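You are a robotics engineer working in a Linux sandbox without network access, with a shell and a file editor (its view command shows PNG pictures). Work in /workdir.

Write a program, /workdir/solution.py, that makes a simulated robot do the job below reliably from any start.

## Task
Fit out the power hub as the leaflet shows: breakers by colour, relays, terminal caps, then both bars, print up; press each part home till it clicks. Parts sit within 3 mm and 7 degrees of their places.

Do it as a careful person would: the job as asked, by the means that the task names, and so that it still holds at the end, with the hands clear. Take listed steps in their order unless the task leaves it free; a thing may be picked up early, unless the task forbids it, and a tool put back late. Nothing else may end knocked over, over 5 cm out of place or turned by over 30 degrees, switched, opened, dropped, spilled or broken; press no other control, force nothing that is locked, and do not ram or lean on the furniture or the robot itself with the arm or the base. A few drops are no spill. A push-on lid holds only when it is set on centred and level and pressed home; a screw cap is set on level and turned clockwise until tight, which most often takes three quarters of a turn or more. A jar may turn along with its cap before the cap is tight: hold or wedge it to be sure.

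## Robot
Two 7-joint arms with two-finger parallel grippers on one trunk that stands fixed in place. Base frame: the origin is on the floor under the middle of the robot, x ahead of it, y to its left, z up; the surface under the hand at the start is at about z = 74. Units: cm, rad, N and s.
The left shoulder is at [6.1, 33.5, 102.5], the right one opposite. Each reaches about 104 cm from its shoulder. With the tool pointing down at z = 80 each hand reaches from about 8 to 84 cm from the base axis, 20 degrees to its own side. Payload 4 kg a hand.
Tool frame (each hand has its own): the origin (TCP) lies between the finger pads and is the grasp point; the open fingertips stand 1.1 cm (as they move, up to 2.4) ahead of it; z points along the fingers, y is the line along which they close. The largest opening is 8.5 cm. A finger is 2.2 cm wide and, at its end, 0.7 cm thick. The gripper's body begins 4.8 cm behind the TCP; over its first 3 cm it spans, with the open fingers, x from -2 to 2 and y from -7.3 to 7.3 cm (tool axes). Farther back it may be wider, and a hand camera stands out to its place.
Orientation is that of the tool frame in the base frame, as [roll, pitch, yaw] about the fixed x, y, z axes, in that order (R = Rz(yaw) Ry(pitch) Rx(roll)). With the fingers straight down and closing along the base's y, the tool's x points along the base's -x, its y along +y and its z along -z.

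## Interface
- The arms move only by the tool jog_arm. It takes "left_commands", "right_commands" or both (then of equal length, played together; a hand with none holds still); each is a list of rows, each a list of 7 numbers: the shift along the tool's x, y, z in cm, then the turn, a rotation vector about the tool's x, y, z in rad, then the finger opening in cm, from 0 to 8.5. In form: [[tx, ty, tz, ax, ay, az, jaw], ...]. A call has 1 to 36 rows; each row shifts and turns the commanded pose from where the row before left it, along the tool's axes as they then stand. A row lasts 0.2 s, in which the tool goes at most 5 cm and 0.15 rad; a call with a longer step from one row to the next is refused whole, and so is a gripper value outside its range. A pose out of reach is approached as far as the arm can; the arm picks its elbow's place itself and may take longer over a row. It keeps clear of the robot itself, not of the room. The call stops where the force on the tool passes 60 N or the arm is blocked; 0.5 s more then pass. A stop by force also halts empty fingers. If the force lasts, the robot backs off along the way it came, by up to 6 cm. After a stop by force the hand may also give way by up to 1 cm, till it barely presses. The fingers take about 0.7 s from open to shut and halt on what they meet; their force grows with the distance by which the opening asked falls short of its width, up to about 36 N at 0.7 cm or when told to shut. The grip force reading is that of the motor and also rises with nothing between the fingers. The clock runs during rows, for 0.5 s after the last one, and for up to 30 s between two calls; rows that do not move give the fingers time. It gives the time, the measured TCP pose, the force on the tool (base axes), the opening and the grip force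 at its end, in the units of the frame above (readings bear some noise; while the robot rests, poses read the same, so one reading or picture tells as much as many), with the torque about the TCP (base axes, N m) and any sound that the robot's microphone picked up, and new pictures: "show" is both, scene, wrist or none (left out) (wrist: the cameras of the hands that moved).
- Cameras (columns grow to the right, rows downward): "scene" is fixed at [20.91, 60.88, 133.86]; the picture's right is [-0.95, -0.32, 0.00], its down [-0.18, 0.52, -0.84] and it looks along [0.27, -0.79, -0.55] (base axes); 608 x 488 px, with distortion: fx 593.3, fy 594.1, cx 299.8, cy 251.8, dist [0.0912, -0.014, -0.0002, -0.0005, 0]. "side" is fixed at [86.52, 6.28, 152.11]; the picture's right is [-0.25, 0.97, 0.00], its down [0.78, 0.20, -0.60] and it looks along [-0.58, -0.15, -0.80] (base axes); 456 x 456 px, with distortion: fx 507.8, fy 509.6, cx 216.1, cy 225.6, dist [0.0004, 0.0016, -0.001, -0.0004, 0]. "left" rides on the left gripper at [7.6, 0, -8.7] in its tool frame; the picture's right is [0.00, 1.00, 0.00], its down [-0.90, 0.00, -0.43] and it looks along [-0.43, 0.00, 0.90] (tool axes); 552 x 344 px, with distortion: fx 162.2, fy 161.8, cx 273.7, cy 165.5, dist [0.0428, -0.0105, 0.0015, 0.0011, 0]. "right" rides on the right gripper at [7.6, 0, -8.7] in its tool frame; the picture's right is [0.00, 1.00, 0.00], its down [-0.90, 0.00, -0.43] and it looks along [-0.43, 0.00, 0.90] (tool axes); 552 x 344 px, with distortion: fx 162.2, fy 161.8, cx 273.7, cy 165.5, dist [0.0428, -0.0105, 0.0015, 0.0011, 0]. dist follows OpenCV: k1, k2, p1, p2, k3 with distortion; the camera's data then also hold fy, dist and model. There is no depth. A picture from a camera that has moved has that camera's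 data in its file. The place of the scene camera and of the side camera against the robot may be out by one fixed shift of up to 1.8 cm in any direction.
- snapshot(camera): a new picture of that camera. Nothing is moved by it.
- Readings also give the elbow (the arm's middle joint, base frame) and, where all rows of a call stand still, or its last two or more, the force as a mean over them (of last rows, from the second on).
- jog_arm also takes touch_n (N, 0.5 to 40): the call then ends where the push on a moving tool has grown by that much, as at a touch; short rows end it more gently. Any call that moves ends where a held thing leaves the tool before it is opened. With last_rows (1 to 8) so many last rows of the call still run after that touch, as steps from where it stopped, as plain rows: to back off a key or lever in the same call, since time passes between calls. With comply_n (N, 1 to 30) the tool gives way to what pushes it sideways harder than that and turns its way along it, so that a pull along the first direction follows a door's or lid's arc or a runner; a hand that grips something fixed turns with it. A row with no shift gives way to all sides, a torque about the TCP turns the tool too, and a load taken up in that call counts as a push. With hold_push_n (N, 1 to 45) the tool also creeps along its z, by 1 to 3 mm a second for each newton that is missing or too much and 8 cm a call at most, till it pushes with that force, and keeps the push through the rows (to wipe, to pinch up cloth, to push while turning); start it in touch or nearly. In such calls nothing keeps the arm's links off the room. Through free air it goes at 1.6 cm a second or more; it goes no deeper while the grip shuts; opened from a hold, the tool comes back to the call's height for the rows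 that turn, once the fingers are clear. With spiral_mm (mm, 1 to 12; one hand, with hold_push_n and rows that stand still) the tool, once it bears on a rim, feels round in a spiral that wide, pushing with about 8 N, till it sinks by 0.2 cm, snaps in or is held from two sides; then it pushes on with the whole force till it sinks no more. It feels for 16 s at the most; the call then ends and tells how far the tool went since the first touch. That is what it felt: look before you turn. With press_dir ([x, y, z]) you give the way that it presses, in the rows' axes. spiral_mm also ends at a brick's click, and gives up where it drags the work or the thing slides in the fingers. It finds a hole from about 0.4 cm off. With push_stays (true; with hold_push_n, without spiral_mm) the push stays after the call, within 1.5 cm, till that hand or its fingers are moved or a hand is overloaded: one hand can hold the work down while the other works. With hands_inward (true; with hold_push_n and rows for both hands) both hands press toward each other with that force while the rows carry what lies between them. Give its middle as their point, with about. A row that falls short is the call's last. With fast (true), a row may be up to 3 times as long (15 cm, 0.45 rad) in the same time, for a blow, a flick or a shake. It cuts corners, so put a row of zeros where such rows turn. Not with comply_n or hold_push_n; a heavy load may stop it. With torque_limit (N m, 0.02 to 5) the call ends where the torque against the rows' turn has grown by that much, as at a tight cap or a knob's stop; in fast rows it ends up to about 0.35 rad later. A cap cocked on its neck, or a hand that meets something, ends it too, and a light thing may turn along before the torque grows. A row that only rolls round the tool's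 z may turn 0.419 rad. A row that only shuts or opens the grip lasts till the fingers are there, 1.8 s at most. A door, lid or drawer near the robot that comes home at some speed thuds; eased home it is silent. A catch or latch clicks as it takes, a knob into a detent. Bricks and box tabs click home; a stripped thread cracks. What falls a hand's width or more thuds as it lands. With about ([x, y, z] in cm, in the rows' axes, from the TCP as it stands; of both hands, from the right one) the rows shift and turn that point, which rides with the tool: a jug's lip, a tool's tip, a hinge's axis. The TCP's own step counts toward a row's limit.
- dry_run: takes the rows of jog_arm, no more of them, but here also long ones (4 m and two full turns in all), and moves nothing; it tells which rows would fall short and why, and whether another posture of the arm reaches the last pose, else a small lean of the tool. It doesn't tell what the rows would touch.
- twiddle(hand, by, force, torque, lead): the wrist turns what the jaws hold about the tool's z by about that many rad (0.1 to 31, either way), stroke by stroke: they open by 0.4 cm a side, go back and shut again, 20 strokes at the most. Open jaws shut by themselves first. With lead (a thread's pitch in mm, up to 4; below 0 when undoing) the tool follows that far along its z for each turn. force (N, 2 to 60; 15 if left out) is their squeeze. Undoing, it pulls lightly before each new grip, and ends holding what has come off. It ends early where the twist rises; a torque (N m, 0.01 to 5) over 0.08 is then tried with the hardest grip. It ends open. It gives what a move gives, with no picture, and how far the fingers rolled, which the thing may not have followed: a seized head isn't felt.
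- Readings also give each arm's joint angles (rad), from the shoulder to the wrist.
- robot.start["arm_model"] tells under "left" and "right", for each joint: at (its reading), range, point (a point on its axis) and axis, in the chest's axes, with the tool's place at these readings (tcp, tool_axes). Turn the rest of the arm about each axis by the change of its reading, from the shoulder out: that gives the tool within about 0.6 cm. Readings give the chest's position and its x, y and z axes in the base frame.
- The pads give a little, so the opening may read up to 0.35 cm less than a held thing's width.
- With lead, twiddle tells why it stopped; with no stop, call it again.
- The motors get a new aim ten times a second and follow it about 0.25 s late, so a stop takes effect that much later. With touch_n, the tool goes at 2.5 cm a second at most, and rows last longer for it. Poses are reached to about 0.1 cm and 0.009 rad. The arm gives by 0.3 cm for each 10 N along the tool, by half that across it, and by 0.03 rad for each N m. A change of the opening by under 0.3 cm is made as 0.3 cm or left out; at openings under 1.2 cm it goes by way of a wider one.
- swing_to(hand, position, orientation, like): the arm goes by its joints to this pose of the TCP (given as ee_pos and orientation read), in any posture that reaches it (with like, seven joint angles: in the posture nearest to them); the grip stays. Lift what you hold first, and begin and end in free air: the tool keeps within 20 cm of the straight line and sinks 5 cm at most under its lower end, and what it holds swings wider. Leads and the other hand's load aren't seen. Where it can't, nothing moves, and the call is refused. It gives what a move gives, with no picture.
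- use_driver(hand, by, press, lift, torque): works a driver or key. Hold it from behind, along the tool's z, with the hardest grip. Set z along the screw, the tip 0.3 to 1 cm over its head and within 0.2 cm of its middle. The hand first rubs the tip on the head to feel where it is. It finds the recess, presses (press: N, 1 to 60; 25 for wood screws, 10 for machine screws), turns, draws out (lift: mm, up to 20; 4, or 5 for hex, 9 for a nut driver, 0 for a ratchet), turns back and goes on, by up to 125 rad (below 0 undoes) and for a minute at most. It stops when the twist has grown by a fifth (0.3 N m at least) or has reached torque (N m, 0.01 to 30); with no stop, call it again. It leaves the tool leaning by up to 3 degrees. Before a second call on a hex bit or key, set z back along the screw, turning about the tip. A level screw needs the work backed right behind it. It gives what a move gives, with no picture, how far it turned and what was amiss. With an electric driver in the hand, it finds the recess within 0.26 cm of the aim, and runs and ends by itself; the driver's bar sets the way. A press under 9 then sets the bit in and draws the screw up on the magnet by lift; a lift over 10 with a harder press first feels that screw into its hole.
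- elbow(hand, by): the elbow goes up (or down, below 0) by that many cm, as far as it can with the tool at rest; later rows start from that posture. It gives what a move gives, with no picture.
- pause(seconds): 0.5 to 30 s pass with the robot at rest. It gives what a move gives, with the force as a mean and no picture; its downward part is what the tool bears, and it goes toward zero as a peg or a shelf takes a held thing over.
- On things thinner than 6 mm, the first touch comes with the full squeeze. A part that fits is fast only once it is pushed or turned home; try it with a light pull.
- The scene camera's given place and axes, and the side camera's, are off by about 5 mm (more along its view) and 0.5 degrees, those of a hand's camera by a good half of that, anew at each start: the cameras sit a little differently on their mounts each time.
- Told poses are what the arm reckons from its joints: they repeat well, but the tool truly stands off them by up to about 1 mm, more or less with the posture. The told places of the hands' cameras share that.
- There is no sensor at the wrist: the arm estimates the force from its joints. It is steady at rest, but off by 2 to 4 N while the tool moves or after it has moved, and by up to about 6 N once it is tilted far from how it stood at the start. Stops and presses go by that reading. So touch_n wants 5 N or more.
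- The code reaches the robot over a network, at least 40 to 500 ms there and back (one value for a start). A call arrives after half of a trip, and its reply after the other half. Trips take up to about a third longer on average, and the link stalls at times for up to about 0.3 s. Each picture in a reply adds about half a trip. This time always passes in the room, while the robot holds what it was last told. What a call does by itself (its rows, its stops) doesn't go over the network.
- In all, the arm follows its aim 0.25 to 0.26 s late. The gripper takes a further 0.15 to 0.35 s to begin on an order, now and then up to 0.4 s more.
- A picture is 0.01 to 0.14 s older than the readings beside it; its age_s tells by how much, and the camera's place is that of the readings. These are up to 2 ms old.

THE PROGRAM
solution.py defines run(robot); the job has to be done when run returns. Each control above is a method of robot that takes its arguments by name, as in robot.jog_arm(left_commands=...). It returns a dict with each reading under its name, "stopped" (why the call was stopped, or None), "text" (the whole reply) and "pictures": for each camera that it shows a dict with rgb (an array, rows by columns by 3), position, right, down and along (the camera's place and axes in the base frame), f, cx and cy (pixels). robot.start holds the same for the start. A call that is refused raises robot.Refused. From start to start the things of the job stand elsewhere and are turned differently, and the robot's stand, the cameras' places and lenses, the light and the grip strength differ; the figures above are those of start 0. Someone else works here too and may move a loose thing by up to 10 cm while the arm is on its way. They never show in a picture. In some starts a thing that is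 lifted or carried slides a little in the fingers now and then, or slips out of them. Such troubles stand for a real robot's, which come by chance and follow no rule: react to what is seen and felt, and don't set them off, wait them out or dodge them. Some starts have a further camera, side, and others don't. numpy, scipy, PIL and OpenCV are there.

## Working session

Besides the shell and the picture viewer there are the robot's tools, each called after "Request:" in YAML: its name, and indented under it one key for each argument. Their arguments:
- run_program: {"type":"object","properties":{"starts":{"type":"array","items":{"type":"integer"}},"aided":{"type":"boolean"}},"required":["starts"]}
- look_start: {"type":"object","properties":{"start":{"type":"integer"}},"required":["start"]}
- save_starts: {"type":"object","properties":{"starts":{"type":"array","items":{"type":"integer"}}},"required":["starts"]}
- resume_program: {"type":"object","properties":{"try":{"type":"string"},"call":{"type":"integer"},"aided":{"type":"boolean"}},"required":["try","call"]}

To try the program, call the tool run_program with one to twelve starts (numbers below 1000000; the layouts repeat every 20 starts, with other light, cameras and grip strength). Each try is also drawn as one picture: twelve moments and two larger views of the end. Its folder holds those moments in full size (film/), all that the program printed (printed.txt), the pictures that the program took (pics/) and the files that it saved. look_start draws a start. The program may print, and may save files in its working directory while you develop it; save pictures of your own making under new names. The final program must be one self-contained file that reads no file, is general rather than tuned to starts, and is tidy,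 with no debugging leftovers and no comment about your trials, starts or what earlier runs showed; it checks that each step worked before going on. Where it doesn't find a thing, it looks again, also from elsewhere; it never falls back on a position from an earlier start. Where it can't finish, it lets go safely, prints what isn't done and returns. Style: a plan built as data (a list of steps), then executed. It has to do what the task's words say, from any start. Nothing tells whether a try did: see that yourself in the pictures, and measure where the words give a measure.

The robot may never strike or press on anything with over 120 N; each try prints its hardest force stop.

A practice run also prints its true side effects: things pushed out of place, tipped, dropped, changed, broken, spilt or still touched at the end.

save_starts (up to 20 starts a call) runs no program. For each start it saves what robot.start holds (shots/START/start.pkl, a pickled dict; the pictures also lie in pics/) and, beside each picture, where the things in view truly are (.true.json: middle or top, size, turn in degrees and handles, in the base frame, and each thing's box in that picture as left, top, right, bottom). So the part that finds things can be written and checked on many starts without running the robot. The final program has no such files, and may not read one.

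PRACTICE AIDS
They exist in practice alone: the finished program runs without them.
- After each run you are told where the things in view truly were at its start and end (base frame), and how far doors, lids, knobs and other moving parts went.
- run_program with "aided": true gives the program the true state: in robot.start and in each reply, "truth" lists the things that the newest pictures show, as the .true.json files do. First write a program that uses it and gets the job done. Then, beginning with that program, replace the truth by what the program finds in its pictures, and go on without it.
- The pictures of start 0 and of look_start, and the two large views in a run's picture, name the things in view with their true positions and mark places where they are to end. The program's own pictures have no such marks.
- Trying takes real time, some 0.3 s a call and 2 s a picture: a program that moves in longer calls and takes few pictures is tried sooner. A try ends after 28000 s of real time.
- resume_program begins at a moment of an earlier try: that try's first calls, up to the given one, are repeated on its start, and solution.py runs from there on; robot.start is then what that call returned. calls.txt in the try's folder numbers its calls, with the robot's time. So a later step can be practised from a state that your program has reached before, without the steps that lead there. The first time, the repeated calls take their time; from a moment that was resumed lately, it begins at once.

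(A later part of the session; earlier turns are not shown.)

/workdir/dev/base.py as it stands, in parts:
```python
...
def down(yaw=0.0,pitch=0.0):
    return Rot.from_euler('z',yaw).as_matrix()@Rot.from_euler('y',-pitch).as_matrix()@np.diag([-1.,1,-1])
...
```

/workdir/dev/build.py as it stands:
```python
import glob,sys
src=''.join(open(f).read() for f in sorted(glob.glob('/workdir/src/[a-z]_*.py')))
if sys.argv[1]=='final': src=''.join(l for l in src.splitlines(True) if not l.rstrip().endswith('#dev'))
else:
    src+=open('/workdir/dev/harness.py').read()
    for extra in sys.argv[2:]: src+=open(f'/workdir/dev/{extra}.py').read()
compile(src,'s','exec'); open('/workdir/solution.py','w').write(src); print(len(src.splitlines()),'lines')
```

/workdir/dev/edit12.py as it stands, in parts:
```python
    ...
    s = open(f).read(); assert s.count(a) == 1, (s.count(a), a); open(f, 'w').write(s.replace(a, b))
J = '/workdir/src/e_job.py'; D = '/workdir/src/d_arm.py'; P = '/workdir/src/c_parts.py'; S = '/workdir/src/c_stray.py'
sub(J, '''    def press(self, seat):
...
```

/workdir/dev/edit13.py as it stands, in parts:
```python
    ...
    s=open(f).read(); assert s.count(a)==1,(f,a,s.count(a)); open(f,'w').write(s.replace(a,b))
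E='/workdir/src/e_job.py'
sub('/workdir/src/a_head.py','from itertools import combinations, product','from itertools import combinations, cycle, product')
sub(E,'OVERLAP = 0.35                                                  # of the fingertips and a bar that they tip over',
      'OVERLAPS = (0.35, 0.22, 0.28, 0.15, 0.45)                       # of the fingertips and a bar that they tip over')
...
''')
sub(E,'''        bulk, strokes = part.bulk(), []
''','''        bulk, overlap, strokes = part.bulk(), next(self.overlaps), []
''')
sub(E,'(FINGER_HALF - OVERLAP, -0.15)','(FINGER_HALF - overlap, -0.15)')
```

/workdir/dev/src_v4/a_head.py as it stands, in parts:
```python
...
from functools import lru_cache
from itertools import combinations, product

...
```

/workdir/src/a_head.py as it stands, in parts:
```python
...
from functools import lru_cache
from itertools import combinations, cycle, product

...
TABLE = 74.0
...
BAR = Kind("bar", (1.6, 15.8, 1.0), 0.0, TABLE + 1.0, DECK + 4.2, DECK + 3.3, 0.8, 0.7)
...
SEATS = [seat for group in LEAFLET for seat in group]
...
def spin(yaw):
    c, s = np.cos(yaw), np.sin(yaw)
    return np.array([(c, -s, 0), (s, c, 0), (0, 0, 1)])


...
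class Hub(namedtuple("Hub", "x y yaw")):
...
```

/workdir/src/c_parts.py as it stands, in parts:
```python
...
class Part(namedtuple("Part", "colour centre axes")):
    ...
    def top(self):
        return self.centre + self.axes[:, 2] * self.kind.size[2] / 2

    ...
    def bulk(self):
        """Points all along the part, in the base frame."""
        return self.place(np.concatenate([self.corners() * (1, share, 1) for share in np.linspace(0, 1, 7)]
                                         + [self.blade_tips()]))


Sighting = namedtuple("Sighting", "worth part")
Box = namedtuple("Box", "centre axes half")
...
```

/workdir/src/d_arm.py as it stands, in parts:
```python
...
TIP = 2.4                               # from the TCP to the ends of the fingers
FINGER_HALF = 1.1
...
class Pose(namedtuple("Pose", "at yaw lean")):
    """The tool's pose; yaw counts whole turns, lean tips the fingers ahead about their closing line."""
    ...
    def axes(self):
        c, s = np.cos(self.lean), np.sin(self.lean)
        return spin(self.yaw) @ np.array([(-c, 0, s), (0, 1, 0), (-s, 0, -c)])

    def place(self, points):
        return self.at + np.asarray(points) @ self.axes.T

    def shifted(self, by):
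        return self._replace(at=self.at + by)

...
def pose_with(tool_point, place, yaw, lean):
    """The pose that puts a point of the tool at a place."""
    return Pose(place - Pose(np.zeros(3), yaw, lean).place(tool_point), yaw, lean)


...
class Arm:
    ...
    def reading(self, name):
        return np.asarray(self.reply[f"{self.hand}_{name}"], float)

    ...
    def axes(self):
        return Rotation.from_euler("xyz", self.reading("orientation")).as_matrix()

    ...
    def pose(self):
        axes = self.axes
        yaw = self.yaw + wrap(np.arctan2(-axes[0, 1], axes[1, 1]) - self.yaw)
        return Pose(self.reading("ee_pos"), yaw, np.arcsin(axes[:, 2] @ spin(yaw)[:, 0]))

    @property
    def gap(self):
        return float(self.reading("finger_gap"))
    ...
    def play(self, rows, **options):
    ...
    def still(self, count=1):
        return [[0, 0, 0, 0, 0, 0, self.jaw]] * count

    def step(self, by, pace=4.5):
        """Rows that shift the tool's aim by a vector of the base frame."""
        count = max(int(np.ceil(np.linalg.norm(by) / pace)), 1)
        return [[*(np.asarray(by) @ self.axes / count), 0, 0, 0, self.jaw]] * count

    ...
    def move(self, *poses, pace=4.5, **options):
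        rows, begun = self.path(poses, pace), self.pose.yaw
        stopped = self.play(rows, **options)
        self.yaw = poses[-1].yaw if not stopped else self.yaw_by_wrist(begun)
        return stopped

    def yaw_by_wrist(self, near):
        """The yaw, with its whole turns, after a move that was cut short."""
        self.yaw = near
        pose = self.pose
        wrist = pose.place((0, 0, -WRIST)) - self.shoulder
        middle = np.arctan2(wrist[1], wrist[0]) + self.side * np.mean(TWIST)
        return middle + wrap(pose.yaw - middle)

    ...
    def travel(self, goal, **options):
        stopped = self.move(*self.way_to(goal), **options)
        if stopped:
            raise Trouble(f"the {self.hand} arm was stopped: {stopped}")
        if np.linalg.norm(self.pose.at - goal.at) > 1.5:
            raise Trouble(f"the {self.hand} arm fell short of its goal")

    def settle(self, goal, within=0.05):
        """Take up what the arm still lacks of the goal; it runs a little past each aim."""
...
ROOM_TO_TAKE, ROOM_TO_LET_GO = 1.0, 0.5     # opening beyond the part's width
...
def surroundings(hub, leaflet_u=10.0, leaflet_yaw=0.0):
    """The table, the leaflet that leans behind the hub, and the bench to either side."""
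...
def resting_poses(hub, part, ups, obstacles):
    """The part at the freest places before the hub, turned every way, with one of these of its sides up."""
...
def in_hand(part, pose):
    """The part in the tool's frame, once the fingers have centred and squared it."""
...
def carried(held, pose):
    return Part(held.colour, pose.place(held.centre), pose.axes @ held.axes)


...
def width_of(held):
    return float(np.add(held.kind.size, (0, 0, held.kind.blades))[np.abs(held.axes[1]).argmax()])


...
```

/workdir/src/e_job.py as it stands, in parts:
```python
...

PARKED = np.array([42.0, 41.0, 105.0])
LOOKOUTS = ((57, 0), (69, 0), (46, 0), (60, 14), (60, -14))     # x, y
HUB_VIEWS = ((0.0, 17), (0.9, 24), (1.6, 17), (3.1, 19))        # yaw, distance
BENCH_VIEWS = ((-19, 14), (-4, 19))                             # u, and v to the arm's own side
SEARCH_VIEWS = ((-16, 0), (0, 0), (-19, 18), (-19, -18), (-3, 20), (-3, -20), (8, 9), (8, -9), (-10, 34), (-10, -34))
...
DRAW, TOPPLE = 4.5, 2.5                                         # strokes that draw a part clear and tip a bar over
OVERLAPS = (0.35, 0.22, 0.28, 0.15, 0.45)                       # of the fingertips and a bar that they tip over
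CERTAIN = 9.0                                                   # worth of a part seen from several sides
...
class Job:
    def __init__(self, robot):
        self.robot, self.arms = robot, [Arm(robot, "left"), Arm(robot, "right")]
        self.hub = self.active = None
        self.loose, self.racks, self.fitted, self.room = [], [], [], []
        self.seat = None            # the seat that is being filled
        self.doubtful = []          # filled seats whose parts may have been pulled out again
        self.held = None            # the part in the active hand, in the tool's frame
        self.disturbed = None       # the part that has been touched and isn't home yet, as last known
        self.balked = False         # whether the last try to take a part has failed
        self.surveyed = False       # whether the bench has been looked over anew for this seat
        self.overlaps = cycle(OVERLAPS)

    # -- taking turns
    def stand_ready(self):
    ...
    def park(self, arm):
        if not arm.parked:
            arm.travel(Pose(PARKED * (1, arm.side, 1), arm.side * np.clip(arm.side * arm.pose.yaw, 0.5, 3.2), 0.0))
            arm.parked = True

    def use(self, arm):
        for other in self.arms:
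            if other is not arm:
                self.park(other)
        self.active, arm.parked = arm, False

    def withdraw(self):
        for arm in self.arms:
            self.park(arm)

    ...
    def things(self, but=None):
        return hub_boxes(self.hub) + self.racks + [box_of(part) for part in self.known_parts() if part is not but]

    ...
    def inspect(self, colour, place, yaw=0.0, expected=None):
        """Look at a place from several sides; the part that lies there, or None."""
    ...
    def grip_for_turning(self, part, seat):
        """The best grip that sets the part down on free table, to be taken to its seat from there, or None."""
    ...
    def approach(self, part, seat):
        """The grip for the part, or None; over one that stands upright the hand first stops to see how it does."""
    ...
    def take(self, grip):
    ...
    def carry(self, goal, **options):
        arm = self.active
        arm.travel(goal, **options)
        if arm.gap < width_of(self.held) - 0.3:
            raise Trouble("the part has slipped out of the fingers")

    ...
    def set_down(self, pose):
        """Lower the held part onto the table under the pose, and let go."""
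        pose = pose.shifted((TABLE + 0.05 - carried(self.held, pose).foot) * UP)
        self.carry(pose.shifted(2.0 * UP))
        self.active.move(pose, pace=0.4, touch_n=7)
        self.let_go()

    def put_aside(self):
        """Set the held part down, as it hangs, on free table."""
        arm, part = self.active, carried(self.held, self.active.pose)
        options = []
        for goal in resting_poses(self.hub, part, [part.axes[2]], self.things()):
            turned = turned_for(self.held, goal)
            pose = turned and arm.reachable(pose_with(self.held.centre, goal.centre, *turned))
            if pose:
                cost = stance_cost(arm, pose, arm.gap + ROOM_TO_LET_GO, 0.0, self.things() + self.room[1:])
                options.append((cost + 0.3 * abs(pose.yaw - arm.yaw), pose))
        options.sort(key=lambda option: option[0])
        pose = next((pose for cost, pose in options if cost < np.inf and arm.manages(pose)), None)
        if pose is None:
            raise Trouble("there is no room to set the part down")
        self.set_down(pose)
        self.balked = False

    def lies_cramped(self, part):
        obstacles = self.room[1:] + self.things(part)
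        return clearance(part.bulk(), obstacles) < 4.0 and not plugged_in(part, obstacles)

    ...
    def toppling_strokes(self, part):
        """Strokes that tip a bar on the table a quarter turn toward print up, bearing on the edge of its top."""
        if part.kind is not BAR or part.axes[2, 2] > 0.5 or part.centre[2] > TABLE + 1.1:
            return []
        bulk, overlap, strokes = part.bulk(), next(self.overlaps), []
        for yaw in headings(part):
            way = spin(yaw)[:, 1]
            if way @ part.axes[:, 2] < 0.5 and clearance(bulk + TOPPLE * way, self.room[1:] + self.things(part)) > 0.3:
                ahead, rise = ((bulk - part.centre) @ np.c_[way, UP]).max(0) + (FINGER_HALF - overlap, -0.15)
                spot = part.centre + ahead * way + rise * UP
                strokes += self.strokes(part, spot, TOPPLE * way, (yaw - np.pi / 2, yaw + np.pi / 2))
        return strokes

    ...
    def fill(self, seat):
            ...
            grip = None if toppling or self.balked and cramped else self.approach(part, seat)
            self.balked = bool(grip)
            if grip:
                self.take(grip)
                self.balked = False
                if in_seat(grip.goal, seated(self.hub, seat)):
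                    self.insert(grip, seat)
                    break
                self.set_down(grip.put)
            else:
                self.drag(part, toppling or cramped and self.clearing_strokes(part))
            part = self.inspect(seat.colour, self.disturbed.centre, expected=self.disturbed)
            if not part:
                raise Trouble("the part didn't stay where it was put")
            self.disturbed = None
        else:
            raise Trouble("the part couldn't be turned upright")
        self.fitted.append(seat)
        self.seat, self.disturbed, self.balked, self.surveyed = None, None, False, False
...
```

```bash
cd /workdir && cp -r src dev/src_v5 && cat > dev/edit14.py <<'EOF'
def sub(f,a,b):
    s=open(f).read(); assert s.count(a)==1,(f,a,s.count(a)); open(f,'w').write(s.replace(a,b))
E='/workdir/src/e_job.py'
sub('/workdir/src/a_head.py','from itertools import combinations, cycle, product','from itertools import combinations, product')
sub(E,'OVERLAPS = (0.35, 0.22, 0.28, 0.15, 0.45)                       # of the fingertips and a bar that they tip over',
      'OVERLAP = 0.35                                                  # of the fingertips and a bar that they tip over')
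sub(E,'''        self.overlaps = cycle(OVERLAPS)
''','')
sub(E,'''        bulk, overlap, strokes = part.bulk(), next(self.overlaps), []
''','''        bulk, strokes = part.bulk(), []
''')
sub(E,'(FINGER_HALF - overlap, -0.15)','(FINGER_HALF - OVERLAP, -0.15)')
sub(E,'''        """Strokes that tip a bar on the table a quarter turn toward print up, bearing on the edge of its top."""
        if part.kind is not BAR or part.axes[2, 2] > 0.5 or part.centre[2] > TABLE + 1.1:''',
'''        """Strokes that tip a bar print up that lies on its side on the table, bearing on its upper edge."""
        if part.kind is not BAR or abs(part.axes[2, 2]) > 0.5 or part.centre[2] > TABLE + 1.1:''')
sub(E,'''PARKED = np.array([42.0, 41.0, 105.0])
''','''PARKED = np.array([42.0, 41.0, 105.0])
MEETING = np.array([42.0, 0.0, 102.0])                          # where a bar passes from hand to hand
APART = 14.0                                                    # of two hands that each have room to turn
''')
sub(E,'''    def put_aside(self):
        """Set the held part down, as it hangs, on free table."""
        arm, part = self.active, carried(self.held, self.active.pose)
        options = []
        for goal in resting_poses(self.hub, part, [part.axes[2]], self.things()):
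''','''    def put_aside(self):
        """Set the held part down on free table: a bar flat, any other as it hangs."""
        arm, part = self.active, carried(self.held, self.active.pose)
        sides = [side for side in np.r_[np.eye(3), -np.eye(3)] if not side[1]]
        up = min(sides, key=lambda side: side @ self.held.axes[2]) if part.kind is BAR else part.axes[2]
        options = []
        for goal in resting_poses(self.hub, part, [up], self.things()):
''')
sub(E,'''    def lies_cramped(self, part):
''','''    def turn_over(self):
        """Pass the held bar to the other hand, which comes at it from the opposite side, and set it down."""
        giver, taker = sorted(self.arms, key=lambda arm: arm is not self.active)
        self.carry(Pose(MEETING, giver.side * np.pi / 2, -np.pi / 2))
        bar, width = carried(self.held, giver.pose), width_of(self.held)
        spots = [bar.place((0, v, BAR.size[2] / 2 - BAR.bite)) for v in (0, 2, -2, 4, -4)]
        spot = next(spot for spot in spots if np.linalg.norm(spot - giver.pose.place((0, 0, TIP))) > 3.3)
        pose = pose_with((0, 0, TIP), spot, taker.side * np.pi / 2, -np.pi / 2)
        taker.jaw, taker.parked = width + ROOM_TO_TAKE, False
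        taker.travel(pose.shifted(-APART * pose.axes[:, 2]))
        if not taker.move(pose.shifted(-2.5 * pose.axes[:, 2]), pace=2.0) and not taker.move(pose, pace=0.5):
            taker.settle(pose, within=0.07)
            taker.jaw = 0.0
            taker.play(taker.still(2))
        print("  handover", giver.pose, giver.gap, giver.reading("elbow"), taker.pose, taker.gap, taker.force, taker.reading("elbow"), (taker.pose.at - pose.at).round(2))  #dev
        keeper, other = (taker, giver) if abs(taker.gap - width) < 0.3 else (giver, taker)
        self.active, self.held = keeper, in_hand(bar, keeper.pose)
        other.jaw = width + ROOM_TO_TAKE
        other.play(other.still(3) + other.step(-APART * other.axes[:, 2], pace=2.0))
        self.park(other)
        self.put_aside()

    def lies_cramped(self, part):
''')
sub(E,'''                    break
                self.set_down(grip.put)
''','''                    break
                if part.kind is BAR and grip.goal.axes[2, 2] < -0.5:
                    self.turn_over()
                else:
                    self.set_down(grip.put)
''')
sub('/workdir/src/d_arm.py','''np.arcsin(axes[:, 2] @ spin(yaw)[:, 0]))

    @property
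    def gap''','''np.arctan2(axes[:, 2] @ spin(yaw)[:, 0], -axes[2, 2]))

    @property
    def gap''')
EOF
python3 dev/edit14.py; grep -E "^cal|^racks" runs/031_start62/log.txt | head -4; sed -n 322,338p runs/031_start62/calls.txt | cut -c1-140; cat dev/harness.py
```

```text
cal left [-0.309  0.082  0.269  0.002 -0.002  0.   ] [ 5.2599e+01 -5.9850e+00 -5.0000e-03] [1.05 1.02 0.93]
racks [(array([43.5, 14.8, 75. ]), np.float64(-84.8), np.float64(14.1))]
cal right [-0.114 -0.197  0.014  0.002 -0.     0.001] [ 5.2403e+01 -6.0590e+00 -1.0000e-03] [1.04 1.01 0.95]
racks [(array([43.5, 14.8, 75. ]), np.float64(-84.8), np.float64(14.1)), (array([ 43.6, -26.9,  75. ]), np.float64(88.9), np.float64(14.1))]
322 718.5 s jog_arm
323 732.1 s jog_arm
324 734.1 s jog_arm
325 735.8 s jog_arm
326 737.3 s jog_arm
327 738.8 s jog_arm
328 740.5 s jog_arm
329 741.9 s jog_arm
330 742.9 s jog_arm
331 746.0 s jog_arm
332 748.1 s jog_arm
333 750.5 s jog_arm
334 752.9 s jog_arm
335 755.3 s jog_arm
336 766.4 s jog_arm
337 770.5 s jog_arm
338 773.2 s jog_arm


import pickle as _pickle, traceback as _tb
_run = run
class _Spy:
    def __init__(s, robot):
        s._r = robot; s.start = robot.start; s.Refused = robot.Refused; s.log = []; s.n = 0; s.last = robot.start; s.rel = None; s.p = np.zeros(3)
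        s.known = [(x['name'], np.array(x['centre'])) for x in robot.start.get('truth', [])]
    def __getattr__(s, name):
        def call(**k):
            r = getattr(s._r, name)(**k); s.n += 1
            s.log.append((s.n, name, k, {a: b for a, b in r.items() if a != 'pictures'}))
            if 'clock' in r: s.last = r
            odd = [x for x in r['text'].split('\n') if not x.startswith(('left_', 'right_', 'chest', 'clock', 'left joints', 'right joints', 'heard: snap', 'truth'))]
            if r.get('stopped') or (odd and name == 'jog_arm' and not r.get('pictures')): print('    !', s.n, r.get('stopped'), odd[:3])
            if r.get('truth') and name == 'jog_arm':
                hand = 'left' if 'left_commands' in k else 'right'
                from scipy.spatial.transform import Rotation as _R
                tcp = np.array(r[hand + '_ee_pos']); ax = _R.from_euler('xyz', r[hand + '_orientation']).as_matrix()
                p = tcp + 3 * ax[:, 2]
                t = min(r['truth'], key=lambda t: np.linalg.norm(np.array(t['centre']) - p) - 3 * ('bar' in t['name'] and abs(r[hand + '_finger_gap'] - 1.7) < 0.3))
                rel = (np.array(t['centre']) - tcp) @ ax
                if r[hand + '_gripper_force'] > 15 and r[hand + '_finger_gap'] > 0.5:
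                    if s.rel is None: s.rel = (rel, t['tilt'])
                    elif np.abs(rel - s.rel[0]).max() > 0.17 or abs(t['tilt'] - s.rel[1]) > 2:
                        print('    SLID', s.n, t['name'], (rel - s.rel[0]).round(2), 'tilt', t['tilt'], 'yaw', t['yaw']); s.rel = (rel, t['tilt'])
                else: s.rel = None
                now = [(x['name'], np.array(x['centre']), x) for x in r['truth']]
                for nm, c, x in now:
                    if s.known and not any(nm == a and np.linalg.norm(c - b) < 0.5 for a, b in s.known) and not (s.rel is not None and x is t) and np.linalg.norm(c - s.p) > 2.5:
                        print('    MOVED', s.n, nm, x['centre'], x['yaw'], 'tilt', x['tilt'], 'tcp', tcp)
                    s.known.append((nm, c)) if not any(nm == a and np.linalg.norm(c - b) < 0.5 for a, b in s.known) else 0
                s.p = p
            return r
        return call
def run(robot):
    import sys
    spy = _Spy(robot); out = sys.stdout; sys.stdout = open('log.txt', 'w')
    try: _run(spy)
    except Exception: print(_tb.format_exc())
    finally:
        _pickle.dump(spy.log, open('log.pkl', 'wb')); sys.stdout.close(); sys.stdout = out
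        print(''.join(l[:170].replace('Could not yet fit the','').rstrip() + '\n' for l in open('log.txt') if l.startswith(('Could', 'The hub', 'Not', 'Trace', 'While')) and 'DROPPED' not in l or 'NO CLICK' in l or 'Error' in l)[-700:], 'calls', spy.n, 'clock', spy.last['clock'])
```

```bash
cd /workdir && cat > dev/handover.py <<'EOF'

def _run(robot):
    job = Job(robot); job.hub = Hub(52.403, -6.059, -0.001); job.room = surroundings(job.hub); job.fitted = list(SEATS[:-1])
    for a, hb, fx, w in zip(job.arms, [(52.599, -5.985, -0.005), (52.403, -6.059, -0.001)], [[-0.309, 0.082, 0.269, 0.002, -0.002, 0], [-0.114, -0.197, 0.014, 0.002, 0, 0.001]], [(1.05, 1.02, .93), (1.04, 1.01, .95)]):
        a.hub = Hub(*hb); a.fix = np.array(fx); a.white = np.array(w); a.yaw = a.yaw_by_wrist(0.0); a.parked = a.hand == 'left'
    job.active = job.arms[1]
    job.racks = [Box(np.array([43.5, 14.8, 75.]), spin(np.radians(-84.8)), np.array([2.75, 14.1, 0.95])), Box(np.array([43.6, -26.9, 75.]), spin(np.radians(88.9)), np.array([2.75, 14.1, 0.95]))]
    part = job.inspect('white', np.array([37.7, -9.1, 74.5]))
    for k in range(4):
        fake = part if part.axes[2, 2] < 0 else part._replace(axes=part.axes * (-1, 1, -1))
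        job.loose = [Sighting(CERTAIN, fake)]
        grip = job.approach(fake, SEATS[-1])
        if k % 2: 
            job.withdraw(); arms = job.arms; job.arms = [a for a in arms if a is not grip.arm]
            grip = job.grip_for_turning(fake, SEATS[-1]); job.arms = arms
        print('T', k, grip.arm.hand, grip.pick, grip.goal.axes[2, 2])
        job.take(grip); job.turn_over()
        part = job.inspect('white', job.disturbed.centre, expected=job.disturbed)
EOF
python3 dev/build.py dev handover
```

```text
2022 lines
```

Request:
resume_program:
  try: "031_start62"
  call: 335
  aided: true

```text
start 62: the program ran to its end; ended at 1038 s after 87 calls; force stops 0; side effects: none; picture: runs/032_start62/film.png
truly, at the start (base frame, cm): relay middle [54.1, 15.8, 76.5], turned 5.0 degrees; relay middle [54.6, -27.0, 76.5], turned -1.0 degrees; orange breaker middle [44.6, 14.9, 76.4], turned 5.0 degrees; green breaker middle [37.0, -26.7, 76.4], turned -1.0 degrees; orange breaker middle [32.6, 13.9, 76.4], turned 5.0 degrees; yellow breaker middle [45.0, -26.8, 76.4], turned -1.0 degrees; green breaker middle [33.0, -26.6, 76.4], turned -1.0 degrees; yellow breaker middle [36.6, 14.2, 76.4], turned 5.0 degrees; orange breaker middle [49.0, -26.9, 76.4], turned -1.0 degrees; green breaker middle [40.6, 14.6, 76.4], turned 5.0 degrees; orange breaker middle [48.6, 15.3, 76.4], turned 5.0 degrees; yellow breaker middle [41.0, -26.8, 76.4], turned -1.0 degrees; black terminal cap middle [32.6, -19.5, 75.0], turned -44.0 degrees; retaining bar middle [31.5, -3.8, 74.5], turned -62.0 degrees; red terminal cap middle [36.3, 6.2, 75.0], turned -93.0 degrees; retaining bar middle [41.0, -4.2, 74.5], turned -98.0 degrees
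truly, at the end (base frame, cm): relay middle [49.5, 0.2, 77.9], turned 90.0 degrees; relay middle [55.5, 0.2, 77.9], turned -90.0 degrees; orange breaker middle [55.5, -7.4, 77.7], turned -90.0 degrees; green breaker middle [49.5, -14.6, 77.7], turned 91.0 degrees; orange breaker middle [49.5, -9.8, 77.7], turned -90.0 degrees; yellow breaker middle [49.5, -12.2, 77.7], turned 90.0 degrees; green breaker middle [55.5, -9.8, 77.7], turned 89.0 degrees; yellow breaker middle [55.5, -5.0, 77.7], turned -90.0 degrees; orange breaker middle [55.5, -12.2, 77.7], turned 90.0 degrees; green breaker middle [49.5, -7.4, 77.7], turned -90.0 degrees; orange breaker middle [49.5, -5.0, 77.7], turned -90.0 degrees; yellow breaker middle [55.5, -14.6, 77.7], turned 90.0 degrees; black terminal cap middle [49.5, 4.3, 78.2], turned -44.0 degrees; retaining bar middle [34.4, -6.1, 74.5], turned 90.0 degrees; red terminal cap middle [55.5, 4.3, 78.2], turned -1.0 degrees; retaining bar middle [55.5, -9.8, 80.0], turned -90.0 degrees
 calls 87 clock 1037.5
```

```bash
cd /workdir && cut -c1-420 runs/032_start62/log.txt
```

```text
  inspect right 4 at [37.7 -9.1 74.5] score 0.85 [37.7  -9.11 74.5 ] tilt 180 foot 74.00 [([37.8, -9.0, 74.5], 180)]
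T 0 right Pose(at=array([37.28180914, -9.90927685, 76.85      ]), yaw=np.float64(-2.0516063383815126), lean=np.float64(0.0)) -1.0
  grip gap 1.6 off [ 0.04 -0.01 -0.03] F [-1.17  0.15  1.62] lean 0.00>0.00 yaw -2.05>0.00 cost 4.9
  gripped 0.89 [-0.08 -0.01 -0.01] turn [-0.    -0.     0.004]
    SLID 10 retaining bar [ 0.01 -0.03  0.18] tilt 92 yaw -87.0
  handover Pose(at=array([ 4.1960e+01, -1.0000e-02,  1.0197e+02]), yaw=np.float64(-1.579182768469308), lean=np.float64(-1.5661247712506825)) 1.6 [ 35.58 -41.6  131.09] Pose(at=array([ 42.02,   4.49, 106.79]), yaw=np.float64(1.5740000103047906), lean=np.float64(-1.5706444189889086)) 1.6 [1.39 0.35 4.24] [ 30.49  42.7  135.19] [ 0.03  0.03 -0.01]
  inspect left 4 at [31.5 -0.1 74.6] score 0.84 [31.52 -0.1  74.5 ] tilt 0 foot 74.00 [([31.4, -0.1, 74.5], 0)]
T 1 right Pose(at=array([31.1270255 , -0.32538098, 76.85      ]), yaw=np.float64(0.521736743498733), lean=np.float64(0.0)) -1.0
  grip gap 1.6 off [ 0.    0.01 -0.03] F [-0.52  0.08  2.08] lean 0.00>0.00 yaw 0.52>-0.00 cost 4.6
  gripped 0.88 [ 0.15 -0.05  0.  ] turn [0.    0.001 0.001]
    SLID 31 retaining bar [0.01 0.03 0.04] tilt 90 yaw 69.0
  handover Pose(at=array([ 42.06,  -0.16, 102.  ]), yaw=np.float64(-1.5690046030388798), lean=np.float64(-1.57635061890364)) 1.6 [ 36.49 -55.81 120.49] Pose(at=array([ 42.05,   4.2 , 105.62]), yaw=np.float64(1.5710000100793091), lean=np.float64(-1.570956400292891)) 1.6 [2.   0.39 3.65] [ 31.48  47.29 132.7 ] [ 0.02 -0.03 -0.02]
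  inspect left 4 at [31.5 -0.1 74.6] score 0.84 [ 3.156e+01 -4.000e-02  7.450e+01] tilt 180 foot 74.00 []
T 2 left Pose(at=array([32.34539796,  0.40915908, 76.85      ]), yaw=np.float64(0.5186191489555451), lean=np.float64(0.0)) -1.0
    SLID 48 retaining bar [5.04 0.02 0.32] tilt 180 yaw 30.0
  grip gap 1.6 off [ 0.05 -0.01  0.03] F [-0.71 -0.89  0.33] lean 0.00>-0.00 yaw 0.52>-0.00 cost 4.6
  gripped 0.94 [-0.01 -0.05  0.01] turn [0.    0.002 0.007]
    SLID 50 retaining bar [ 0.05 -0.01 -0.03] tilt 90 yaw -97.0
  handover Pose(at=array([4.2110e+01, 5.0000e-02, 1.0201e+02]), yaw=np.float64(1.5670000091756773), lean=np.float64(-1.5706219494518596)) 1.6 [ 36.6   61.21 108.69] Pose(at=array([ 42.06,  -4.41, 106.9 ]), yaw=np.float64(-1.5680000101705187), lean=np.float64(-1.5706388564182852)) 1.6 [-5.12 -2.81 -4.51] [ 30.51 -51.28 131.4 ] [-0.04 -0.   -0.05]
  inspect right 4 at [34.5 -6.  74.6] score 0.86 [34.45 -6.01 74.5 ] tilt 0 foot 74.00 [([34.5, -5.9, 74.5], 0)]
T 3 left Pose(at=array([34.44992486, -5.1149204 , 76.85      ]), yaw=np.float64(1.5690306958717808), lean=np.float64(0.0)) -1.0
  grip gap 1.6 off [ 0.06 -0.01  0.02] F [-0.09 -0.47  0.55] lean 0.00>-0.00 yaw 1.57>-0.00 cost 5.0
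  gripped 0.87 [-0.06 -0.09 -0.01] turn [0.    0.    0.006]
    SLID 74 retaining bar [ 0.04  0.03 -0.08] tilt 90 yaw 14.0
  handover Pose(at=array([4.2030e+01, 9.0000e-02, 1.0198e+02]), yaw=np.float64(1.575003284558008), lean=np.float64(-1.5676075784108852)) 1.6 [ 36.49  61.99 101.7 ] Pose(at=array([ 42.05,  -4.37, 106.87]), yaw=np.float64(-1.571000660462687), lean=np.float64(-1.569202656466431)) 1.6 [-3.54 -3.02 -4.24] [ 30.6  -55.4  128.31] [-0.01  0.01  0.02]
  inspect right 4 at [34.4 -6.1 74.6] score 0.88 [34.39 -6.14 74.5 ] tilt 180 foot 74.00 [([34.4, -6.1, 74.5], 180)]
```

View /workdir/runs/032_start62/film.png

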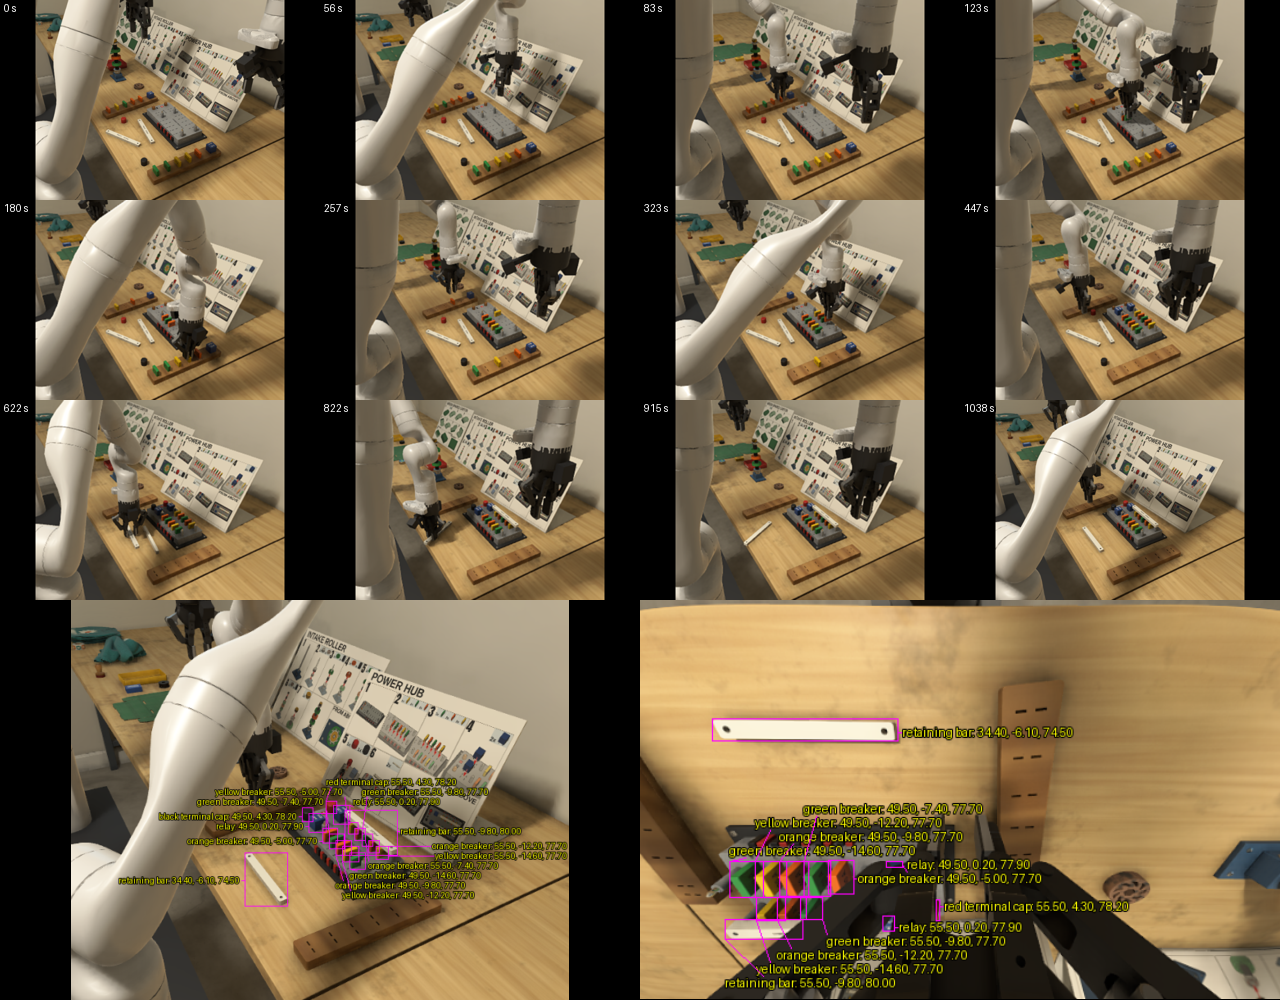

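```bash
cd /workdir && cat > dev/edit15.py <<'EOF'
def sub(f,a,b):
    s=open(f).read(); assert s.count(a)==1,(f,a,s.count(a)); open(f,'w').write(s.replace(a,b))
E='/workdir/src/e_job.py'
sub(E,'''        arm, part = self.active, carried(self.held, self.active.pose)
        sides = [''','''        arm, part = self.active, carried(self.held, self.active.pose)
        self.use(arm)
        sides = [''')
sub(E,'''        self.park(other)
        self.put_aside()
''','''        self.put_aside()
        self.withdraw()
        self.stand_ready()
''')
EOF
python3 dev/edit15.py; python3 dev/build.py dev bardrops
```

```text
2022 lines
```

Request:
run_program:
  starts: [62,41,76,95,63]

```text
start 62: the program ran to its end; ended at 722 s after 321 calls; force stops 0; side effects: none; picture: runs/033_start62/film.png
truly, at the start (base frame, cm): relay middle [54.1, 15.8, 76.5], turned 5.0 degrees; relay middle [54.6, -27.0, 76.5], turned -1.0 degrees; orange breaker middle [44.6, 14.9, 76.4], turned 5.0 degrees; green breaker middle [37.0, -26.7, 76.4], turned -1.0 degrees; orange breaker middle [32.6, 13.9, 76.4], turned 5.0 degrees; yellow breaker middle [45.0, -26.8, 76.4], turned -1.0 degrees; green breaker middle [33.0, -26.6, 76.4], turned -1.0 degrees; yellow breaker middle [36.6, 14.2, 76.4], turned 5.0 degrees; orange breaker middle [49.0, -26.9, 76.4], turned -1.0 degrees; green breaker middle [40.6, 14.6, 76.4], turned 5.0 degrees; orange breaker middle [48.6, 15.3, 76.4], turned 5.0 degrees; yellow breaker middle [41.0, -26.8, 76.4], turned -1.0 degrees; black terminal cap middle [32.6, -19.5, 75.0], turned -44.0 degrees; retaining bar middle [31.5, -3.8, 74.5], turned -62.0 degrees; red terminal cap middle [36.3, 6.2, 75.0], turned -93.0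 degrees; retaining bar middle [41.0, -4.2, 74.5], turned -98.0 degrees
truly, at the end (base frame, cm): relay middle [49.5, 0.2, 77.9], turned 90.0 degrees; relay middle [55.5, 0.2, 77.9], turned -90.0 degrees; orange breaker middle [55.5, -7.4, 77.7], turned -90.0 degrees; green breaker middle [55.5, -9.8, 77.7], turned 90.0 degrees; orange breaker middle [49.5, -9.8, 77.7], turned -90.0 degrees; yellow breaker middle [55.5, -14.6, 77.7], turned 89.0 degrees; green breaker middle [49.5, -14.6, 77.7], turned 91.0 degrees; yellow breaker middle [55.5, -5.0, 77.7], turned -90.0 degrees; orange breaker middle [55.5, -12.2, 77.7], turned 90.0 degrees; green breaker middle [49.5, -7.4, 77.7], turned -90.0 degrees; orange breaker middle [49.5, -5.0, 77.7], turned -90.0 degrees; yellow breaker middle [49.5, -12.2, 77.7], turned 91.0 degrees; black terminal cap middle [49.5, 4.3, 78.2], turned -45.0 degrees; retaining bar middle [55.5, -9.8, 80.0], turned -90.0 degrees; red terminal cap middle [55.5, 4.3, 78.2], turned -94.0 degrees; retaining bar middle [49.5, -9.8, 80.0], turned -90.0 degrees
 white bar at -3.8 cm in the near row: the fingers closed to 0.0 cm instead of 1.6
The hub is fitted out.
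 calls 321 clock 722.4

start 41: the program ran to its end; ended at 628 s after 295 calls; force stops 0; side effects: none; picture: runs/033_start41/film.png
truly, at the start (base frame, cm): relay middle [56.0, 19.3, 76.5], turned -24.0 degrees; relay middle [55.9, -19.2, 76.5], turned 7.0 degrees; orange breaker middle [47.3, 23.2, 76.4], turned -24.0 degrees; green breaker middle [38.4, -21.2, 76.4], turned 7.0 degrees; orange breaker middle [36.3, 28.1, 76.4], turned -24.0 degrees; yellow breaker middle [46.3, -20.3, 76.4], turned 7.0 degrees; green breaker middle [34.4, -21.7, 76.4], turned 7.0 degrees; yellow breaker middle [40.0, 26.5, 76.4], turned -24.0 degrees; orange breaker middle [50.3, -19.9, 76.4], turned 7.0 degrees; green breaker middle [43.6, 24.8, 76.4], turned -24.0 degrees; orange breaker middle [50.9, 21.6, 76.4], turned -24.0 degrees; yellow breaker middle [42.4, -20.8, 76.4], turned 7.0 degrees; black terminal cap middle [30.1, -5.8, 75.0], turned 31.0 degrees; retaining bar middle [35.2, 0.1, 74.5], turned -98.0 degrees; red terminal cap middle [29.6, 1.0, 75.0], turned -83.0 degrees; retaining bar middle [42.2, -1.3, 74.5], turned -85.0 degrees
truly, at the end (base frame, cm): relay middle [55.5, 5.2, 77.9], turned -90.0 degrees; relay middle [49.5, 5.2, 77.9], turned -90.0 degrees; orange breaker middle [49.5, 0.0, 77.7], turned -91.0 degrees; green breaker middle [55.5, -4.8, 77.7], turned 90.0 degrees; orange breaker middle [49.5, -4.8, 77.7], turned -90.0 degrees; yellow breaker middle [49.5, -7.2, 77.7], turned 90.0 degrees; green breaker middle [49.5, -9.6, 77.7], turned 91.0 degrees; yellow breaker middle [55.5, 0.0, 77.7], turned -90.0 degrees; orange breaker middle [55.5, -7.2, 77.7], turned 90.0 degrees; green breaker middle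 [49.5, -2.4, 77.7], turned -91.0 degrees; orange breaker middle [55.5, -2.4, 77.7], turned -90.0 degrees; yellow breaker middle [55.5, -9.6, 77.7], turned 90.0 degrees; black terminal cap middle [49.5, 9.3, 78.2], turned 38.0 degrees; retaining bar middle [55.5, -4.8, 80.0], turned -90.0 degrees; red terminal cap middle [55.5, 9.3, 78.2], turned -85.0 degrees; retaining bar middle [49.5, -4.8, 80.0], turned -90.0 degrees
The hub is fitted out.
 calls 295 clock 627.5

start 76: the program ran to its end; ended at 957 s after 424 calls; force stops 0; side effects: none; picture: runs/033_start76/film.png
truly, at the start (base frame, cm): relay middle [79.4, 19.7, 76.5], turned 8.0 degrees; relay middle [71.1, -25.5, 76.5], turned -13.0 degrees; orange breaker middle [69.9, 18.4, 76.4], turned 8.0 degrees; green breaker middle [53.9, -21.6, 76.4], turned -13.0 degrees; orange breaker middle [58.0, 16.8, 76.4], turned 8.0 degrees; yellow breaker middle [61.7, -23.3, 76.4], turned -13.0 degrees; green breaker middle [50.0, -20.7, 76.4], turned -13.0 degrees; yellow breaker middle [62.0, 17.3, 76.4], turned 8.0 degrees; orange breaker middle [65.6, -24.2, 76.4], turned -13.0 degrees; green breaker middle [65.9, 17.9, 76.4], turned 8.0 degrees; orange breaker middle [73.8, 18.9, 76.4], turned 8.0 degrees; yellow breaker middle [57.8, -22.5, 76.4], turned -13.0 degrees; black terminal cap middle [48.4, -9.3, 75.0], turned 109.0 degrees; retaining bar middle [53.5, -6.6, 74.5], turned -98.0 degrees; red terminal cap middle [52.1, 6.7, 75.0], turned -17.0 degrees; retaining bar middle [61.1, -0.1, 74.5], turned -83.0 degrees
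truly, at the end (base frame, cm): relay middle [75.5, 0.2, 77.9], turned -90.0 degrees; relay middle [69.5, 0.2, 77.9], turned 90.0 degrees; orange breaker middle [69.5, -5.0, 77.7], turned -90.0 degrees; green breaker middle [75.5, -9.8, 77.7], turned 90.0 degrees; orange breaker middle [75.5, -12.2, 77.7], turned -90.0 degrees; yellow breaker middle [69.5, -12.2, 77.7], turned 90.0 degrees; green breaker middle [69.5, -14.6, 77.7], turned 90.0 degrees; yellow breaker middle [75.5, -5.0, 77.7], turned -90.0 degrees; orange breaker middle [69.5, -9.8, 77.7], turned 90.0 degrees; green breaker middle [69.5, -7.4, 77.7], turned -90.0 degrees; orange breaker middle [75.5, -7.4, 77.7], turned 89.0 degrees; yellow breaker middle [75.5, -14.6, 77.7], turned 90.0 degrees; black terminal cap middle [69.5, 4.3, 78.2], turned 110.0 degrees; retaining bar middle [69.5, -9.8, 80.0], turned -90.0 degrees; red terminal cap middle [75.5, 4.3, 78.2], turned -18.0 degrees; retaining bar middle [75.5, -9.8, 80.0], turned -90.0 degrees
 green breaker at -1.4 cm in the near row: the left arm fell short of its goal
 green breaker at -1.4 cm in the near row: the left arm was stopped: stopped in row 16 (left hand): the held thing left the tool; the commanded pose
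 blue relay at 6.2 cm in the far row: the fingers closed to 0.0 cm instead of 2.6
The hub is fitted out.
 calls 424 clock 957.3

start 95: the program ran to its end; ended at 975 s after 381 calls; force stops 0; side effects: none; picture: runs/033_start95/film.png
truly, at the start (base frame, cm): relay middle [55.3, 26.9, 76.5], turned 6.0 degrees; relay middle [54.7, -16.9, 76.5], turned 0.0 degrees; orange breaker middle [45.7, 25.9, 76.4], turned 6.0 degrees; green breaker middle [37.1, -16.7, 76.4], turned 0.0 degrees; orange breaker middle [33.8, 24.7, 76.4], turned 6.0 degrees; yellow breaker middle [45.1, -16.8, 76.4], turned 0.0 degrees; green breaker middle [33.1, -16.7, 76.4], turned 0.0 degrees; yellow breaker middle [37.8, 25.1, 76.4], turned 6.0 degrees; orange breaker middle [49.1, -16.8, 76.4], turned 0.0 degrees; green breaker middle [41.8, 25.5, 76.4], turned 6.0 degrees; orange breaker middle [49.7, 26.3, 76.4], turned 6.0 degrees; yellow breaker middle [41.1, -16.8, 76.4], turned 0.0 degrees; black terminal cap middle [36.5, -10.0, 75.0], turned -179.0 degrees; retaining bar middle [35.7, 3.3, 74.5], turned -68.0 degrees; red terminal cap middle [38.1, 13.7, 75.0], turned 83.0 degrees; retaining bar middle [43.3, 9.6, 74.8], turned -80.0 degrees
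truly, at the end (base frame, cm): 
 white bar at -3.8 cm in the far row: the fingers closed to 0.0 cm instead of 1.6
 white bar at -3.8 cm in the near row: the part is held askew
 white bar at -3.8 cm in the near row: the white part can't be gripped
 white bar at -3.8 cm in the near row: the white part can't be gripped
 white bar at -3.8 cm in the near row: the white part can't be gripped
 white bar at -3.8 cm in the near row: the white part can't be gripped
 white bar at -3.8 cm in the near row: the white part can't be gripped
Not done: fit the white bar at -3.8 cm in the near row; check the bars; take the hands away
 calls 381 clock 975.1

start 63: the program ran to its end; ended at 691 s after 318 calls; force stops 0; side effects: none; picture: runs/033_start63/film.png
truly, at the start (base frame, cm): relay middle [53.0, 24.3, 76.5], turned -5.0 degrees; relay middle [53.1, -15.8, 76.5], turned 5.0 degrees; orange breaker middle [43.4, 25.2, 76.4], turned -5.0 degrees; green breaker middle [35.5, -17.4, 76.4], turned 5.0 degrees; orange breaker middle [31.5, 26.3, 76.4], turned -5.0 degrees; yellow breaker middle [43.5, -16.7, 76.4], turned 5.0 degrees; green breaker middle [31.6, -17.8, 76.4], turned 5.0 degrees; yellow breaker middle [35.4, 26.0, 76.4], turned -5.0 degrees; orange breaker middle [47.5, -16.3, 76.4], turned 5.0 degrees; green breaker middle [39.4, 25.6, 76.4], turned -5.0 degrees; orange breaker middle [47.4, 24.9, 76.4], turned -5.0 degrees; yellow breaker middle [39.5, -17.1, 76.4], turned 5.0 degrees; black terminal cap middle [29.2, -3.5, 75.0], turned 176.0 degrees; retaining bar middle [33.5, -1.5, 74.5], turned -94.0 degrees; red terminal cap middle [37.2, 15.0, 75.0], turned -2.0 degrees; retaining bar middle [40.9, 1.4, 74.5],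 turned -79.0 degrees
truly, at the end (base frame, cm): relay middle [55.5, 10.2, 77.9], turned -90.0 degrees; relay middle [49.5, 10.2, 77.9], turned -90.0 degrees; orange breaker middle [49.5, 0.2, 77.7], turned -90.0 degrees; green breaker middle [55.5, 0.2, 77.7], turned 91.0 degrees; orange breaker middle [49.5, 5.0, 77.7], turned -90.0 degrees; yellow breaker middle [55.5, -4.6, 77.7], turned 90.0 degrees; green breaker middle [49.5, -4.6, 77.7], turned 90.0 degrees; yellow breaker middle [55.5, 5.0, 77.7], turned -90.0 degrees; orange breaker middle [55.5, -2.2, 77.7], turned 91.0 degrees; green breaker middle [49.5, 2.6, 77.7], turned -90.0 degrees; orange breaker middle [55.5, 2.6, 77.7], turned -91.0 degrees; yellow breaker middle [49.5, -2.2, 77.7], turned 89.0 degrees; black terminal cap middle [49.5, 14.3, 78.2], turned 175.0 degrees; retaining bar middle [49.5, 0.2, 80.0], turned -90.0 degrees; red terminal cap middle [55.5, 14.3, 78.2], turned -5.0 degrees; retaining bar middle [55.5, 0.2, 80.0], turned 90.0 degrees
 white bar at -3.8 cm in the near row: the white part isn't where it was
The hub is fitted out.
 calls 318 clock 690.5
```

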